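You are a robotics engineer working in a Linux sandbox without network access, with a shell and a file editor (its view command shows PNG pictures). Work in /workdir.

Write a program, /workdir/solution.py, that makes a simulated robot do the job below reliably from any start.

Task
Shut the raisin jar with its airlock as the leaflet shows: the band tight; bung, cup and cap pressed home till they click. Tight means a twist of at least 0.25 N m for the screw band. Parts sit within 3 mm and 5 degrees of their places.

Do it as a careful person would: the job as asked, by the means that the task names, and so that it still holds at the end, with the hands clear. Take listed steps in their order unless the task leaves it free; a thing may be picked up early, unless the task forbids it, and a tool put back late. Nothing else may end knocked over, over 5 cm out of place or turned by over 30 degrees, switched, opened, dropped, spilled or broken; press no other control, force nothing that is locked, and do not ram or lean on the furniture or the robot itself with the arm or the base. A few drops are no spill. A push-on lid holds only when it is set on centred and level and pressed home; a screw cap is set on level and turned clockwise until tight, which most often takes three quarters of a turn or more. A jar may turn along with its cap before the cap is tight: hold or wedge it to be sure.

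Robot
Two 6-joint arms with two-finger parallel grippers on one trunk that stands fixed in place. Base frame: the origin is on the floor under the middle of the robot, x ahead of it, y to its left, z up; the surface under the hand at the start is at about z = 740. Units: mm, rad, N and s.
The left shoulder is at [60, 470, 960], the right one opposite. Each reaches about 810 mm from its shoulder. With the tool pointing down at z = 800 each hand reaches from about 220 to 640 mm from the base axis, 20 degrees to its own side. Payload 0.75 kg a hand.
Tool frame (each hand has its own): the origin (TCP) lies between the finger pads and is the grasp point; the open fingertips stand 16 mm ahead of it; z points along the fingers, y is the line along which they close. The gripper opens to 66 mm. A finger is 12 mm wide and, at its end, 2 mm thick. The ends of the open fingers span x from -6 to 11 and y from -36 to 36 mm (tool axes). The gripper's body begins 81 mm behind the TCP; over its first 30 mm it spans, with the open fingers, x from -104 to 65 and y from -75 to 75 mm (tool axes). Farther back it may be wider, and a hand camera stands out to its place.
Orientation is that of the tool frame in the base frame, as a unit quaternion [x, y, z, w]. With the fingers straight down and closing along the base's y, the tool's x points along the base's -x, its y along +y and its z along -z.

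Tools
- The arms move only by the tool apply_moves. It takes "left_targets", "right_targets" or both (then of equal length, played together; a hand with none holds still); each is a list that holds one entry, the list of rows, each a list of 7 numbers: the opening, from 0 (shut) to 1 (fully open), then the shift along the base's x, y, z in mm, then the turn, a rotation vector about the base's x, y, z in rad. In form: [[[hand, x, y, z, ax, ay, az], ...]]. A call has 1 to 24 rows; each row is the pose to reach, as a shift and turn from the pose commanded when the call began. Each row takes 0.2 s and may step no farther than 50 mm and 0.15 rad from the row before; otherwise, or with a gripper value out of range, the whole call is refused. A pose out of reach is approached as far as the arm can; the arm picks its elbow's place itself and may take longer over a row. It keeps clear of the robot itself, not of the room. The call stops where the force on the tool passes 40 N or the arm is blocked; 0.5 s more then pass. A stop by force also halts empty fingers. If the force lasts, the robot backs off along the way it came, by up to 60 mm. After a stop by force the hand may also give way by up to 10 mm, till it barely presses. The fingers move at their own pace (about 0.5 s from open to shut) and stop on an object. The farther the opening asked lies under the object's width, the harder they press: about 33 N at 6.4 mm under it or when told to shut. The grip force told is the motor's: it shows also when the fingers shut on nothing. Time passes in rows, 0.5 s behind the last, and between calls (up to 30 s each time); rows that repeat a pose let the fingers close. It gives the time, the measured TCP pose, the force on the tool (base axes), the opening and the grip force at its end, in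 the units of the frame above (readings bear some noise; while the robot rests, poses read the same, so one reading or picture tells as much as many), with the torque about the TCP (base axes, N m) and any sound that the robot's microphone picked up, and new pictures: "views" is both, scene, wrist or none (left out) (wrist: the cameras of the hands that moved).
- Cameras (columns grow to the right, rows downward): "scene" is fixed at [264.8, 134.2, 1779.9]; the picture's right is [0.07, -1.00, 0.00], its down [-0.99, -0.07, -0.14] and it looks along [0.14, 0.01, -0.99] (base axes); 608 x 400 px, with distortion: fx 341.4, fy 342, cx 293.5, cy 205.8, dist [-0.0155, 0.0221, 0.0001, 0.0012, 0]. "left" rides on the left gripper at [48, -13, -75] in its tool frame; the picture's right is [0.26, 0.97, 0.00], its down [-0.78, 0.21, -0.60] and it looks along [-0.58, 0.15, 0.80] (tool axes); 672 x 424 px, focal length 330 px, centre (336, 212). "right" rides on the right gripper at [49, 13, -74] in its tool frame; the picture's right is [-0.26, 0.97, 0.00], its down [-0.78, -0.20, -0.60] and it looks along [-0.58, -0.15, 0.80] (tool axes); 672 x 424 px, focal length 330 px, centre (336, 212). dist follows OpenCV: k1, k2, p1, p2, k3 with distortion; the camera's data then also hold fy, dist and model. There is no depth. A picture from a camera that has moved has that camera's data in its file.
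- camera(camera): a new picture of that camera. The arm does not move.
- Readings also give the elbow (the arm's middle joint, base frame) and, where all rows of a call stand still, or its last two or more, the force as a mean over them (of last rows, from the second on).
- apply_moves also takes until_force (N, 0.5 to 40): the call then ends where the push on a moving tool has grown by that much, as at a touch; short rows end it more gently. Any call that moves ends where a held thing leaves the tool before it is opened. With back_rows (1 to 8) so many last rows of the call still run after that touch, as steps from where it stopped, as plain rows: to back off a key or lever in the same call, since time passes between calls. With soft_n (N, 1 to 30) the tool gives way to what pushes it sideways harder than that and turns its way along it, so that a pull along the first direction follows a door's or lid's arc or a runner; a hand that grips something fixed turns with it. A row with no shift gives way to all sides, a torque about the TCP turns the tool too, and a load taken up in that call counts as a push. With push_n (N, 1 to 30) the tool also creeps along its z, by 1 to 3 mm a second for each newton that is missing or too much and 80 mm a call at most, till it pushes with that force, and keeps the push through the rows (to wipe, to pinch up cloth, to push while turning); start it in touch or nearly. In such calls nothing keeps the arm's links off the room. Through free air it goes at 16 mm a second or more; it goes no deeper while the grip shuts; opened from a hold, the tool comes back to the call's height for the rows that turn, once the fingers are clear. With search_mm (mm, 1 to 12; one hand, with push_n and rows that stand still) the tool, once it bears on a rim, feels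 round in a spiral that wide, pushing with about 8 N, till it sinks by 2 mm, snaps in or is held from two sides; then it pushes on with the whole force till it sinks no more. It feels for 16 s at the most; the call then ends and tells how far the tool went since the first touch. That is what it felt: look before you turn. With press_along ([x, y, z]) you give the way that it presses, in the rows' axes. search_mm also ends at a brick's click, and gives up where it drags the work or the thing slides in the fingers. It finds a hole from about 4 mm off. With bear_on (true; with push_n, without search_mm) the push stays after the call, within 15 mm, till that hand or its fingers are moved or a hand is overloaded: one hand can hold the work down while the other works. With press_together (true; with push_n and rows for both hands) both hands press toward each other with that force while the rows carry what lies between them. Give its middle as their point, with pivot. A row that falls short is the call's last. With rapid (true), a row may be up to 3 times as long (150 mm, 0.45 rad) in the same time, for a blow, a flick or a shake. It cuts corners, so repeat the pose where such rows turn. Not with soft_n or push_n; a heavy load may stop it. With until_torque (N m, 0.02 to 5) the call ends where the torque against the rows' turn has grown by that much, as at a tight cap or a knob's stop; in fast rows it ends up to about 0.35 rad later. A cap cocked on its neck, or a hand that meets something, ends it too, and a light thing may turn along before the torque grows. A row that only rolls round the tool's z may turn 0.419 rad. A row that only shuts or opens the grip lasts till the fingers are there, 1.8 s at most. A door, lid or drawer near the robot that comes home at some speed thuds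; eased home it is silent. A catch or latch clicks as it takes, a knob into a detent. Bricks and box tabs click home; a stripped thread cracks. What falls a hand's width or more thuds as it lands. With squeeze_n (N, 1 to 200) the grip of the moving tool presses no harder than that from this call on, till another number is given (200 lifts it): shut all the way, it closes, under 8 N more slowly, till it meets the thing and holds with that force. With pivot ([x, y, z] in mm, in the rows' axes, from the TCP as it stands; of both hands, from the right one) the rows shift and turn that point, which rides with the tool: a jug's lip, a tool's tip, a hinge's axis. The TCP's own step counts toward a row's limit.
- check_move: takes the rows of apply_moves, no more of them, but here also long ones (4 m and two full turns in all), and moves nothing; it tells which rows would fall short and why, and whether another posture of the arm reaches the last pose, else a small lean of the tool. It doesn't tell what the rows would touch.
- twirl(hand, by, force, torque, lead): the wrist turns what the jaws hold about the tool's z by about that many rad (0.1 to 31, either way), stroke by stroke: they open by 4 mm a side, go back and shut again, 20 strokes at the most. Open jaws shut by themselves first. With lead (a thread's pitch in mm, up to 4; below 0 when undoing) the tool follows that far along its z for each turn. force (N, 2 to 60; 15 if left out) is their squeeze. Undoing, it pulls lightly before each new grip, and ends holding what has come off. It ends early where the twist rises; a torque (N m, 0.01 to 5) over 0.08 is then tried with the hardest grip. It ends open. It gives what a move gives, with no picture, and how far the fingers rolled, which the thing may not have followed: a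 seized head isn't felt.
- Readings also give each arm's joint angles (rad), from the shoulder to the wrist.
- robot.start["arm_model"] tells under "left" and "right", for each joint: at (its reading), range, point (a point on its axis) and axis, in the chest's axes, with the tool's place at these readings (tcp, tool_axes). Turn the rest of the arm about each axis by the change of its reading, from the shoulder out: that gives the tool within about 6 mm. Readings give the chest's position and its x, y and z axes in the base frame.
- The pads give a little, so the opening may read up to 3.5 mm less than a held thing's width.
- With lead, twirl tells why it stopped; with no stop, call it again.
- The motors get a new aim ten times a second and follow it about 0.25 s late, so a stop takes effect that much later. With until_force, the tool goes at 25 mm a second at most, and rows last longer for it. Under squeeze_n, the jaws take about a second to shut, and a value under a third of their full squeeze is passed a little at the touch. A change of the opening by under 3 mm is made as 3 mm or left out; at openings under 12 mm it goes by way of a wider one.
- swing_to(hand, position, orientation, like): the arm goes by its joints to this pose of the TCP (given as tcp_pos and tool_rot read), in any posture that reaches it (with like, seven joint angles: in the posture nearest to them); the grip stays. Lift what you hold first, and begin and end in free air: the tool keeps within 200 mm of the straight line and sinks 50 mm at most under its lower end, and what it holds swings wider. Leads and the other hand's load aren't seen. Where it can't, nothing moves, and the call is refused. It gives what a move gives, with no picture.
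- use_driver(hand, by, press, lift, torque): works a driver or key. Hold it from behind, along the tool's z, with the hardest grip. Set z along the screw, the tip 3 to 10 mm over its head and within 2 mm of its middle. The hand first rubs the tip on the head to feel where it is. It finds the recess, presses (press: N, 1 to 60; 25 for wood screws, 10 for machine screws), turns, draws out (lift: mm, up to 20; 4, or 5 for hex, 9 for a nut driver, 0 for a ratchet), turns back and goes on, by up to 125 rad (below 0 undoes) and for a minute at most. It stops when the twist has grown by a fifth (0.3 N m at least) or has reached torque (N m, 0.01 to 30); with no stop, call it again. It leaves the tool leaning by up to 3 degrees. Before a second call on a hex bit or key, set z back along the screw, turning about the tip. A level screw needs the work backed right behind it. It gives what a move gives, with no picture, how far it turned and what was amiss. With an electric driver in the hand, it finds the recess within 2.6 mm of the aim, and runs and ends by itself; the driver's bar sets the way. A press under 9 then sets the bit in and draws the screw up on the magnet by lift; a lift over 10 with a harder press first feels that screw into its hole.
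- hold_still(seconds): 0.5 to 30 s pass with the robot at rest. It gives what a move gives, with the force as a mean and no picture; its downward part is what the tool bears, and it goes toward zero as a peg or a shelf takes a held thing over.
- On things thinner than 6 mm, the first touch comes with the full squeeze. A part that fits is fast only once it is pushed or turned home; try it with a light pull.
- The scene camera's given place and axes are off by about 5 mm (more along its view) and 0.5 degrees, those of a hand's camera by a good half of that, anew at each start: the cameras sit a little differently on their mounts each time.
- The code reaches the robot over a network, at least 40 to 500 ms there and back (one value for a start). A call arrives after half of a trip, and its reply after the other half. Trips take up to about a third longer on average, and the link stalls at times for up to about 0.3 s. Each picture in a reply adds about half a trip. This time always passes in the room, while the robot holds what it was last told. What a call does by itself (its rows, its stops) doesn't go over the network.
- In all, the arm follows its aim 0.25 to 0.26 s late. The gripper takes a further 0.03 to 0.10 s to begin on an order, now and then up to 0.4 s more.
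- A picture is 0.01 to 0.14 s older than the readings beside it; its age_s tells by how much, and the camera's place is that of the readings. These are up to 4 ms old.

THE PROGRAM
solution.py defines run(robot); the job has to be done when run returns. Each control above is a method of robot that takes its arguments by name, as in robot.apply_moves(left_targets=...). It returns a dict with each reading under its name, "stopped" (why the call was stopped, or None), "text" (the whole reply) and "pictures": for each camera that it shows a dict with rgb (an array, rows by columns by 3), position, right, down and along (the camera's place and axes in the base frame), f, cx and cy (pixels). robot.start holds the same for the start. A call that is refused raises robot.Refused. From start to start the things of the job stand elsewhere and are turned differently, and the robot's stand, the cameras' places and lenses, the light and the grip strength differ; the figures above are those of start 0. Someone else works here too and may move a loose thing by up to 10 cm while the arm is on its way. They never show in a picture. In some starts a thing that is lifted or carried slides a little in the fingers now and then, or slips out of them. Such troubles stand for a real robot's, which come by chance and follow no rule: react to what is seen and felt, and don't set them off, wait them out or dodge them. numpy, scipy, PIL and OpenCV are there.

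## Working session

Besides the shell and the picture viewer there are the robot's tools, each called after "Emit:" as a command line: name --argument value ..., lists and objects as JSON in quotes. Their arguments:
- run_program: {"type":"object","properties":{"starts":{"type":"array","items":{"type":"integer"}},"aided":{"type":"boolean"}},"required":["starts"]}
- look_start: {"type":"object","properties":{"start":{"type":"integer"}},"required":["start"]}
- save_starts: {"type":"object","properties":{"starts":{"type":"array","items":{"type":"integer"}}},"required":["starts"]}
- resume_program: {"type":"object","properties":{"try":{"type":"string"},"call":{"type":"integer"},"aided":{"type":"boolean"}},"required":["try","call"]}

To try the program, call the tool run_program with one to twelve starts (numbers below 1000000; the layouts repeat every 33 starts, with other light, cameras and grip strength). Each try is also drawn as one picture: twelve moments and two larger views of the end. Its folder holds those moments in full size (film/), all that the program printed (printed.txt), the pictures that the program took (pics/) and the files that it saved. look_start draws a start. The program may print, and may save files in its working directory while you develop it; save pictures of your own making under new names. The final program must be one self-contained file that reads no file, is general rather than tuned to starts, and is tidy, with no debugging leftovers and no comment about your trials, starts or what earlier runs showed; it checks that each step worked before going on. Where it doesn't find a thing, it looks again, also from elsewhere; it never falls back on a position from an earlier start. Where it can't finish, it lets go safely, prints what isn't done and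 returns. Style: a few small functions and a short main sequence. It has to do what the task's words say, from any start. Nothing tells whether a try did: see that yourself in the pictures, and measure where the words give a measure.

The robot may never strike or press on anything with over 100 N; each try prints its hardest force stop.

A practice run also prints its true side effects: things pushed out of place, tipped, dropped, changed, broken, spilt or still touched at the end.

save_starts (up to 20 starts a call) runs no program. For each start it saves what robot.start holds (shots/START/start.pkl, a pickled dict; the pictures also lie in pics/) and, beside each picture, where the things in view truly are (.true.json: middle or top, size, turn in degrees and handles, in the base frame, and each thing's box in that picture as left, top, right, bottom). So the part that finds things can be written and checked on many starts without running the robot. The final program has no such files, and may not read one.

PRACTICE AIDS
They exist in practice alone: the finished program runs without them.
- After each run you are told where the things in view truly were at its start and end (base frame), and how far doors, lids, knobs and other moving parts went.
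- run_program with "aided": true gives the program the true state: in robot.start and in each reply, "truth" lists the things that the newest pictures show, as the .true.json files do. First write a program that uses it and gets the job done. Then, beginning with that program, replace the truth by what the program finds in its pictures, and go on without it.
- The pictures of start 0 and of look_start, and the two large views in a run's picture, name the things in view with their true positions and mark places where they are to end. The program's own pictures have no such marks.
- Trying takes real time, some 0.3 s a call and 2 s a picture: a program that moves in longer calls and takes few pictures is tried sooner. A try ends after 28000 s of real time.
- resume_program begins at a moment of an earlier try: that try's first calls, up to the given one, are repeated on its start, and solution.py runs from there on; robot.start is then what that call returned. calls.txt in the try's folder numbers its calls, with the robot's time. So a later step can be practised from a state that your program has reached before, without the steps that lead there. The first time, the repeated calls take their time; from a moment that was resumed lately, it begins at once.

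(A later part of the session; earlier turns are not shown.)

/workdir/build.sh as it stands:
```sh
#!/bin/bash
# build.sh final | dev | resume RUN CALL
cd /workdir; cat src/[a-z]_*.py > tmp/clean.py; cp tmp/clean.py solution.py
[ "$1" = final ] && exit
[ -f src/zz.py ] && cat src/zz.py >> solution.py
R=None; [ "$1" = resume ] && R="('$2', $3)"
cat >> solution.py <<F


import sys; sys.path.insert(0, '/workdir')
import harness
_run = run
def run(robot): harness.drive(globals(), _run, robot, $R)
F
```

```bash
cd /workdir; cat src/f_hand.py src/g_plan.py src/h_bench.py; sed -n 290,303p src/i_grasp.py; sed -n 1,25p src/j_steps.py
```

```text
FINGER = np.array([[7.5, 0, 16], [-2.2, 0, 16], [7.5, 2.6, 16], [-28.9, 7.3, -60], [23.3, 34.2, -60], [23.3, 7.3, -60], [-28.9, 34.2, -60]])


class Hand(Arm):
    """An arm with its camera. `bias` tells how far its six joints sit off their readings, and the table's things off their places."""
    SPREAD = np.array([.01, .008, .012, .03, .025, .03, 10, 10, 3])
    DRIFT = np.r_[.17 * SPREAD[:6], 0, 0, 0]

    def __init__(self, robot, side):
        super().__init__(robot, side)
        view = View(robot.start['pictures'][side])
        self.mount = self.rot.T @ (view.eye - self.pos), view.axes @ self.rot
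        self.askew, self.bias, self.unsure, self.held = np.zeros(3), np.zeros(9), np.diag(self.SPREAD ** 2), None
        self.rest = self.aside(.35, 256)

    def aside(self, angle, reach):
        """A pose high over the table, with the arm turned outward by this angle."""
        return SHOULDER[self.side] + rz(-angle * self.mirror) @ [reach, 0, 80], tool_rot(-angle * self.mirror, .3)

    def levers(self, point, p, R):
        """How the bias shifts and turns a thing at this point in the readings, with the tool at p, R."""
        J = jacobian(self.side, p, R)
        return np.c_[np.r_[J[:3] + np.cross(J[3:].T, point - p).T, J[3:]], np.eye(6, 3)]

    def told(self, p, R):
        """The pose that the tool has to be told for it to be truly at p, R."""
        off = self.levers(p, p, R) @ self.bias
        return p + off[:3], turn(off[3:]) @ R

    def expect(self, pose, way=1):
        """How a thing will show from where the hand is now; or, the other way, where a thing that shows so is on the table."""
        off = way * self.levers(pose.pos, self.pos, self.rot) @ self.bias
        return Pose(pose.pos + off[:3], turn(off[3:]) @ pose.axis)

    @property
    def up(self):
        return self.expect(Pose(self.pos)).axis

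    def learn(self, seen, known, along, off, lean):
        """Correct the bias from how a thing shows, as a Kalman filter. Its point so far along its axis is known to `off`, the axis to `lean`."""
        point = known.pos + along * known.axis
        J = self.levers(point, self.pos, self.rot)[:5]
        error = np.r_[seen.pos + along * seen.axis - point, np.cross(known.axis, seen.axis)[:2]] - J @ self.bias
        self.unsure += np.diag(self.DRIFT ** 2)
        spread = J @ self.unsure @ J.T + np.diag(np.square([off, off, off / 2, lean, lean]))
        gain = self.unsure @ J.T @ np.linalg.inv(spread) / max(1, error @ np.linalg.solve(spread, error) / 12)
        self.bias += gain @ error
        self.unsure -= gain @ J @ self.unsure

    def fingers(self):
        return [((FINGER + [0, self.width / 2, 0]) * [1, s, 1]) @ self.rot.T + self.pos for s in (1, -1)]

    def look(self, fingers=False):
        view = View(self.robot.camera(camera=self.side)['pictures'][self.side])
        self.rot = view.axes.T @ self.mount[1]
        self.pos = view.eye - self.rot @ self.mount[0]
        view.eye = view.eye + self.rot @ self.askew
        for finger in [] if fingers else self.fingers():
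            view.cover(finger)
        return view

    def calibrate(self):
        """See from the fingers' edges how far the camera sits off its given place."""
        view = self.look(fingers=True)
        lines = [(f[a], f[b], t) for f in self.fingers() for a, b, ts in (
            (0, 1, np.linspace(.2, .8, 10)), (1, 3, np.linspace(.03, .675, 30)), (2, 4, np.linspace(.025, .3, 20))) for t in ts]
        P, T = np.array([a + (b - a) * t for a, b, t in lines]), unit([b - a for a, b, t in lines])
        found = align(view, lambda pose: (P + pose.pos - self.pos, T), Pose(self.pos), 6, 1e-5)
        if found.quality > .4:
            self.askew = self.askew + self.rot.T @ (self.pos - found.pos)
        return found.quality > .4

    def local(self, pose):
        return pose._replace(pos=self.rot.T @ (pose.pos - self.pos), axis=self.rot.T @ pose.axis)

    def world(self, pose):
        return pose._replace(pos=self.pos + self.rot @ pose.pos, axis=self.rot @ pose.axis)


def box(x0, x1, y0, y1, z0, z1):
    axes = [np.linspace(a, b, int((b - a) / 16) + 2) for a, b in ((x0, x1), (y0, y1), (z0, z1))]
    P = np.stack(np.meshgrid(*axes), -1).reshape(-1, 3)
    return P[((P == P.min(0)) | (P == P.max(0))).any(1)]


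BODY = np.vstack([box(-35, 35, -75, 75, -125, -76), box(-104, -35, -35, 35, -125, -80),
                  box(35, 70, -36, 36, -125, -68), box(-40, 40, -40, 40, -240, -125)])
FINGER_HULL = np.array([(x, y, z) for z, back, front, out in (
    (16, -2, 8, 2.6), (8, -5, 9, 6), (0, -8, 11, 9.3), (-10, -11, 13, 13.5), (-21, -15, 16, 18),
    (-41, -23, 34, 30), (-58, -25, 34, 36), (-76, -25, 34, 42)) for x in (back, (back + front) / 2, front) for y in (0, out)])


def reachable(side, p, R):
    q = ik(side, p, R)
    return q[2] > .36 and q[1] < 1.4 and abs(q[3]) < 1.45 and abs(q[4]) < 1.75 and (q[4] > .2 or q[4] * np.cos(q[3]) < -.3) and abs(q[5]) < 2.9


def elbow_of(side, p, R):
    q = ik(side, p, R)
    return SHOULDER[side] + UPPER * (rz(q[0]) @ ry(q[1]))[:, 2]


def clearance(side, p, R, width, posts):
    """The least gap between the arm and the upright posts (x, y, radius, top), the table, or a leaflet leaning behind."""
    finger, body = FINGER_HULL + [0, width / 2, 0], BODY @ R.T + p
    P = np.vstack([finger @ R.T + p, (finger * [1, -1, 1]) @ R.T + p, body, np.linspace(p - HAND * R[:, 2], elbow_of(side, p, R), 12)])
    aside = np.hypot(P[:, :1] - posts[:, 0], P[:, 1:2] - posts[:, 1]) - posts[:, 2]
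    gaps = np.maximum(aside, P[:, 2:] - posts[:, 3]).min(1)
    gaps[-12:] -= 45
    behind = max(580, p[0] + 25) + .72 * (body[:, 2] - TABLE) - body[:, 0]
    return min(gaps.min(), body[:, 2].min() - TABLE, behind.min() + 10)


def pose_cost(side, p, R, width, posts, above=30, least=3):
    """How awkward this tool pose is; infinite where it or the way down to it is out of reach or blocked."""
    if not (reachable(side, p, R) and reachable(side, p + UP * above, R)):
        return np.inf
    gap, q = clearance(side, p, R, width, posts), ik(side, p, R)
    return max(0, 16 - gap) ** 2 * .05 + .3 * abs(q[5]) + .5 * abs(q[3]) + 3 * max(0, .6 - q[2]) + 20 * max(0, q[1] - 1.25) if gap > least else np.inf


def raised(side, p, R, z=0., most=1.3):
    """The pose over p at height z or more, leaning outward as far as the arm's reach asks, or a wrist that is bent up."""
    bent_up, across, p = ik(side, p, R)[4] < 0, rz(bearing(side, p))[:, 1], np.r_[p[:2], max(z, p[2])]
    for lean in np.arange(0, most, .05):
        q = ik(side, p, turn(-lean * across) @ R)
        if q[2] > .4 and q[1] < 1.39 and (not bent_up or q[4] * np.cos(q[3]) < -.2):
            return p, turn(-lean * across) @ R
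    return p, R


def sweep(side, a, b):
    """Poses from a to b with the joints turning evenly."""
    qa, qb = ik(side, *a), ik(side, *b)
    n = int(np.max(abs(qb - qa) / [.06, .06, .1, .13, .13, .13])) + 1
    return [fk(side, q) for q in np.linspace(qa, qb, n + 1)]


def travel(hand, p, R, posts):
    """Go to a pose by the lowest way that passes well over everything. Only a swing gets the wrist bent the other way."""
    for z in np.arange(TABLE + 70, 1100, 25):
        path = sweep(hand.side, raised(hand.side, *hand.aim, z), raised(hand.side, p, R, z))
        if all(clearance(hand.side, *pose, JAWS, posts) > 55 for pose in path):
            break
    if hand.adrift:
        hand.follow(path[:1])
        hand.swing(*path[0])
    joints = np.array([ik(hand.side, *pose) for pose in path])
    if joints[0, 4] * joints[-1, 4] < 0:
        i = np.argmax(abs(joints[:, 4]) < .3)
        hand.follow(path[:i + 1])
        hand.swing(*fk(hand.side, np.r_[joints[i, :4], .22 * np.sign(joints[-1, 4]), joints[i, 5]]))
        path = sweep(hand.side, hand.aim, path[-1])
    hand.follow(path + [(p + UP * 15, R)])


def middle(name):
    """How far along its axis a thing's middle lies."""
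    return dict(cup=52, jar=100).get(name, PARTS[name].height / 2)


def centre(name, pose):
    return np.r_[(pose.pos + middle(name) * pose.axis)[:2], TABLE]


def apart(name, a, b):
    return np.linalg.norm(centre(name, a) - centre(name, b))


def tilt_of(axis):
    return np.arctan2(np.hypot(*axis[:2]), axis[2])


def heading_of(axis):
    return np.arctan2(axis[1], axis[0])


def touching(name, place, tilt, heading):
    """The pose of a part that touches the table, its middle over this place."""
    axis = rz(heading) @ ry(tilt) @ UP
    low = min([0] + [z * np.cos(tilt) - r * np.sin(tilt) for _, r, *ends in PARTS[name].tubes for z in ends])
    return Pose(place - middle(name) * axis * [1, 1, 0] - low * UP, axis)


def resting(name, place, axis):
    """The pose in which a part comes to rest that is let go with its axis so."""
    return touching(name, place, min(np.radians(RESTS[name]), key=lambda tilt: abs(tilt - tilt_of(axis))), heading_of(axis))


def fallen(name, pose):
    return name != 'cup' and pose.axis[2] < .9


def top_of(mounted):
    """The height of the jar with these parts on it."""
    return max([118] + [PARTS[n].seat + PARTS[n].tubes[-1][3] for n in mounted])


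def distance(side, places):
    return np.linalg.norm((places - SHOULDER[side])[..., :2], axis=-1)


def from_line(places, a, b):
    """How far places lie from the stretch between a and b."""
    t = np.clip(((places - a) * (b - a)).sum(-1) / (((b - a) ** 2).sum(-1) + 1e-9), 0, 1)
    return np.linalg.norm(places - a - t[..., None] * (b - a), axis=-1)


def hiding(side, p, R, eye):
    """How much of the table the arm hides from the eye in this pose."""
    joints = [SHOULDER[side], elbow_of(side, p, R), p - HAND * R[:, 2], p]
    arm = np.linspace(joints[:-1], joints[1:], 6).reshape(-1, 1, 3)
    return (from_line(arm, eye, table_grid((240, 680), (-340, 360), 40)).min(0) < 80).mean()


class Bench:
    """What is known of the table: where things lie, what is on the jar, and where the top is bare."""
    PLACES = table_grid((170, 780), (-420, 440), 3)
    CELLS = table_grid((130, 820), (-470, 490), 8)
    TRUNK = [163 - 1e5, 0, 1e5, 835]

    def __init__(self, robot):
        self.robot, self.hands = robot, [Hand(robot, side) for side in SHOULDER]
        self.things, self.mounted, self.site, self.first, self.nudged, self.wary = {}, [], None, None, False, True
        self.misses, self.tried, self.doubted, self.upset, self.lost = {name: [] for name in PARTS}, [], [], set(), set()

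    @property
    def screwer(self):
        return min(self.hands, key=lambda hand: distance(hand.side, self.things['jar'].pos))

    @property
    def clicked(self):
        return any(hand.clicked for hand in self.hands)

    def park(self):
        for hand in self.hands:
            if np.linalg.norm(hand.pos - hand.rest[0]) > 40:
                travel(hand, *hand.rest, self.posts())
                hand.swing(*hand.rest)

    def survey(self):
        """Find everything that is still on the table. What else is seen there is clutter."""
        view = View(self.robot.camera(camera='scene')['pictures']['scene']).tint(table_grid((330, 620), (-200, 330), 6))
        self.first = self.first or view
        changed = cv2.dilate(np.uint8(cv2.blur(abs(view.tints - self.first.tints).max(2), (3, 3)) > .1), np.ones((5, 5)))
        taken = view.at(bare(view.tints) * view.open * (view.edge_maps.max(0) < .62), view.project(self.CELLS)) < .2
        self.free = self.CELLS[~taken]
        for name in self.loose():
            self.stirred = view.at(changed | (view.open == 0), view.project(self.PLACES + UP * 8)) > 0
            self.notice(view, name)
            pose, top = self.things[name], top_of(self.mounted + self.doubted) if name == 'jar' else PARTS[name].height
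            shade = view.eye + (centre(name, pose) + UP * top - view.eye) * (view.eye[2] - TABLE) / (view.eye[2] - TABLE - top)
            taken &= from_line(self.CELLS, centre(name, pose), shade) > PARTS[name].radius + 14
            if name == 'jar':
                view.cover(pose.pos + np.vstack([circle(26, 40), circle(28, 130), circle(14, top)]))
        self.clutter = self.CELLS[taken]

    def look(self, hand):
        """A picture from a hand, with its colours set against the bare table's."""
        view = hand.look()
        return view.tint(self.free[~hidden(self.free, view.eye, [(0, 55, 0, 130)], self.things['jar'])])

    def loose(self):
        return [name for name in PARTS if name not in self.mounted]

    def doubt(self, name):
        """A part that is twice not seen on the jar has to be looked for on the table again."""
        self.doubted.append(name)
        if self.doubted.count(name) % 2 == 0:
            self.mounted.remove(name)
            self.upset.add(name)
            self.things[name] = self.things[name]._replace(quality=0)

    def supposing(self, mounted, **places):
        other = copy(self)
        other.things, other.mounted = {**self.things, **{name: Pose(place) for name, place in places.items()}}, mounted
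        return other

    def seek(self, view, name, elsewhere):
        """Where a thing seems to be. Places count less where it wasn't and nothing has changed, where another thing is, or close looks have missed it."""
        looks, weights = [PARTS[name]], np.ones(len(self.PLACES))
        for other in set(self.loose()) & set(self.things):
            pose = self.things[other]
            away = np.linalg.norm(self.PLACES - centre(other, pose), axis=1)
            if other == name:
                weights[~self.stirred & (away > 25)] *= elsewhere
            else:
                weights[away < 10 + (16 if other == 'cup' else PARTS[other].radius)] *= 1 - .85 * min(pose.quality, 1)
        if len(self.misses[name]) > 1:
            weights *= cKDTree(self.misses[name]).query(self.PLACES, 2)[0][:, 1] > 18
        if name == 'jar':
            lids = [PARTS[lid] for names in (self.mounted, self.doubted) for lid in [n for n in names if PARTS[n].seat < 120][-1:]]
            looks += [looks[0]._replace(colour=lid.colour, gloss=lid.gloss, patches=[(r, z + lid.seat) for r, z in lid.patches]) for lid in lids]
        score, place, heading = max((spot(view, look, self.PLACES, weights, name == 'jar') for look in looks), key=lambda find: find[0])
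        return resting(name, place, -rz(heading)[:, 0] if name == 'cup' else UP)._replace(quality=min(score, 1))

    def notice(self, view, name):
        """Take a thing's place from the scene picture, unless it is better known from a hand, or it is hidden there now."""
        known, pose = self.things.get(name), self.seek(view, name, .5 if self.misses[name] else .2)
        exact = known and known.quality > 1 and apart(name, known, pose) < 28
        unseen = known and known.quality > .25 and pose.quality < .2 and not self.misses[name]
        if not (exact or unseen):
            self.things[name] = pose

    def stirred_at(self, name):
        return self.stirred[np.linalg.norm(self.PLACES - centre(name, self.things[name]), axis=1) < 8].any()

    def posts(self, but=None):
        """What stands in the way, as upright posts (x, y, radius, top)."""
        rows, top = [], top_of(self.mounted)
        for name in set(self.loose()) & set(self.things) - {but}:
            pose = self.things[name]
            if name == 'jar':
                tiers = [(0, 41, 98), (0, 31, min(top, 133)), (0, 20, top)]
            else:
                tiers = [(10, 9, 24), (38, 17, 32), (64, 17, 32)] if name == 'cup' else [(middle(name), PARTS[name].radius, PARTS[name].tubes[-1][3])]
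            rows += [[*(pose.pos + z * pose.axis)[:2], r, TABLE + h] for z, r, h in tiers]
        if but and self.wary:
            near = np.linalg.norm(self.clutter - centre(but, self.things[but]), axis=1) < min(PARTS[but].radius + 45, 70)
            rows += [[x, y, 3, TABLE + 18] for x, y, _ in self.clutter[near]]
        return np.array(rows + [self.TRUNK])

    def room(self, places, ignore=()):
        """How far each place lies from the nearest thing on the table, but for those named."""
        gaps = [np.linalg.norm(places - centre(n, self.things[n]), axis=1) - PARTS[n].radius for n in self.loose() if n not in ignore]
        return np.min(gaps + [cKDTree(self.clutter).query(places)[0]], 0)
def set_aside(bench, name, site):
    """Move a part to a handy place. One that has fallen over is turned upright, or as far that way as can be in one go."""
    places, holds, tilts = handy_places(bench, name, site), grasps(bench, name), [tilt_of(bench.things[name].axis)]
    if not any(grasps(bench, name)):
        return make_way(bench, name, site)
    if fallen(name, bench.things[name]):
        tilts = [tilt for tilt in (0, .25, .5, .8, 1.05, 1.3, 1.42, 1.57) if tilt < tilts[0] - .8] + tilts
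        holds = sorted(holds, key=lambda grasp: grasp.held.axis[0] < 0)
    for tilt in tilts:
        for grasp in kinds(holds):
            if way := landing(bench, name, grasp, places, tilt):
                pick(bench, name, grasp)
                return put_down(bench, grasp.hand, *way)
    raise Setback(f'there is no place for the {name}')


def blocked(bench, site):
    """The parts that could not be taken in their turn if the jar stood at this site."""
    return {name for i, name in enumerate(ENTER) if name not in bench.mounted and not any(grasps(bench.supposing(list(ENTER)[:i], jar=site), name))}


def jar_site(bench):
    """Where the jar should stand, for a hand to work on it from straight above and get at every part: (place, grasp, parts in the way)."""
    jar, parts = bench.things['jar'].pos, set(bench.loose()) - {'jar'}
    places = np.vstack([jar, table_grid((260, 620), (-320, 320), 20)])
    cost, in_way, near = .012 * np.linalg.norm(places - jar, axis=1) + 3., {}, np.min([distance(s, places) for s in SHOULDER], 0)
    cost += 100 * ((bench.room(places, PARTS) < 55) | (near > 530)) + .015 * abs(near - 480)
    for name in parts:
        at, radius = centre(name, bench.things[name]), PARTS[name].radius
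        in_way[name] = (from_line(at, jar, places) < radius + 52) | (np.linalg.norm(places - at, axis=1) < radius + 66)
        lean = np.min([np.maximum(distance(s, places) - 540, distance(s, at) - 585) for s in SHOULDER], 0)
        cost += in_way[name] * (100 if name == 'block' else 2.5) + (name != 'block') * np.clip(lean / 100, 0, 2) ** 2 / 2
        in_way[name][0] = False
    cost[0] = 0 if near[0] < 555 else 100
    holds, fixed, best = list(kinds(grasps(bench, 'jar'))), {n for n in parts - {'block'} if not any(grasps(bench, n))}, (100,)
    for i in np.argsort(cost)[:40]:
        if cost[i] >= best[0]:
            break
        grasp = hold_for(bench, 'jar', places[i], holds)
```

```bash
cd /workdir; cp -r src old/src_042; ./build.sh final; python3 -c "import ast,sys; ast.parse(open('solution.py').read())"; wc solution.py; grep -n "open(\|harness\|truth" solution.py | head
```

```text
 1428  9560 69789 solution.py
```

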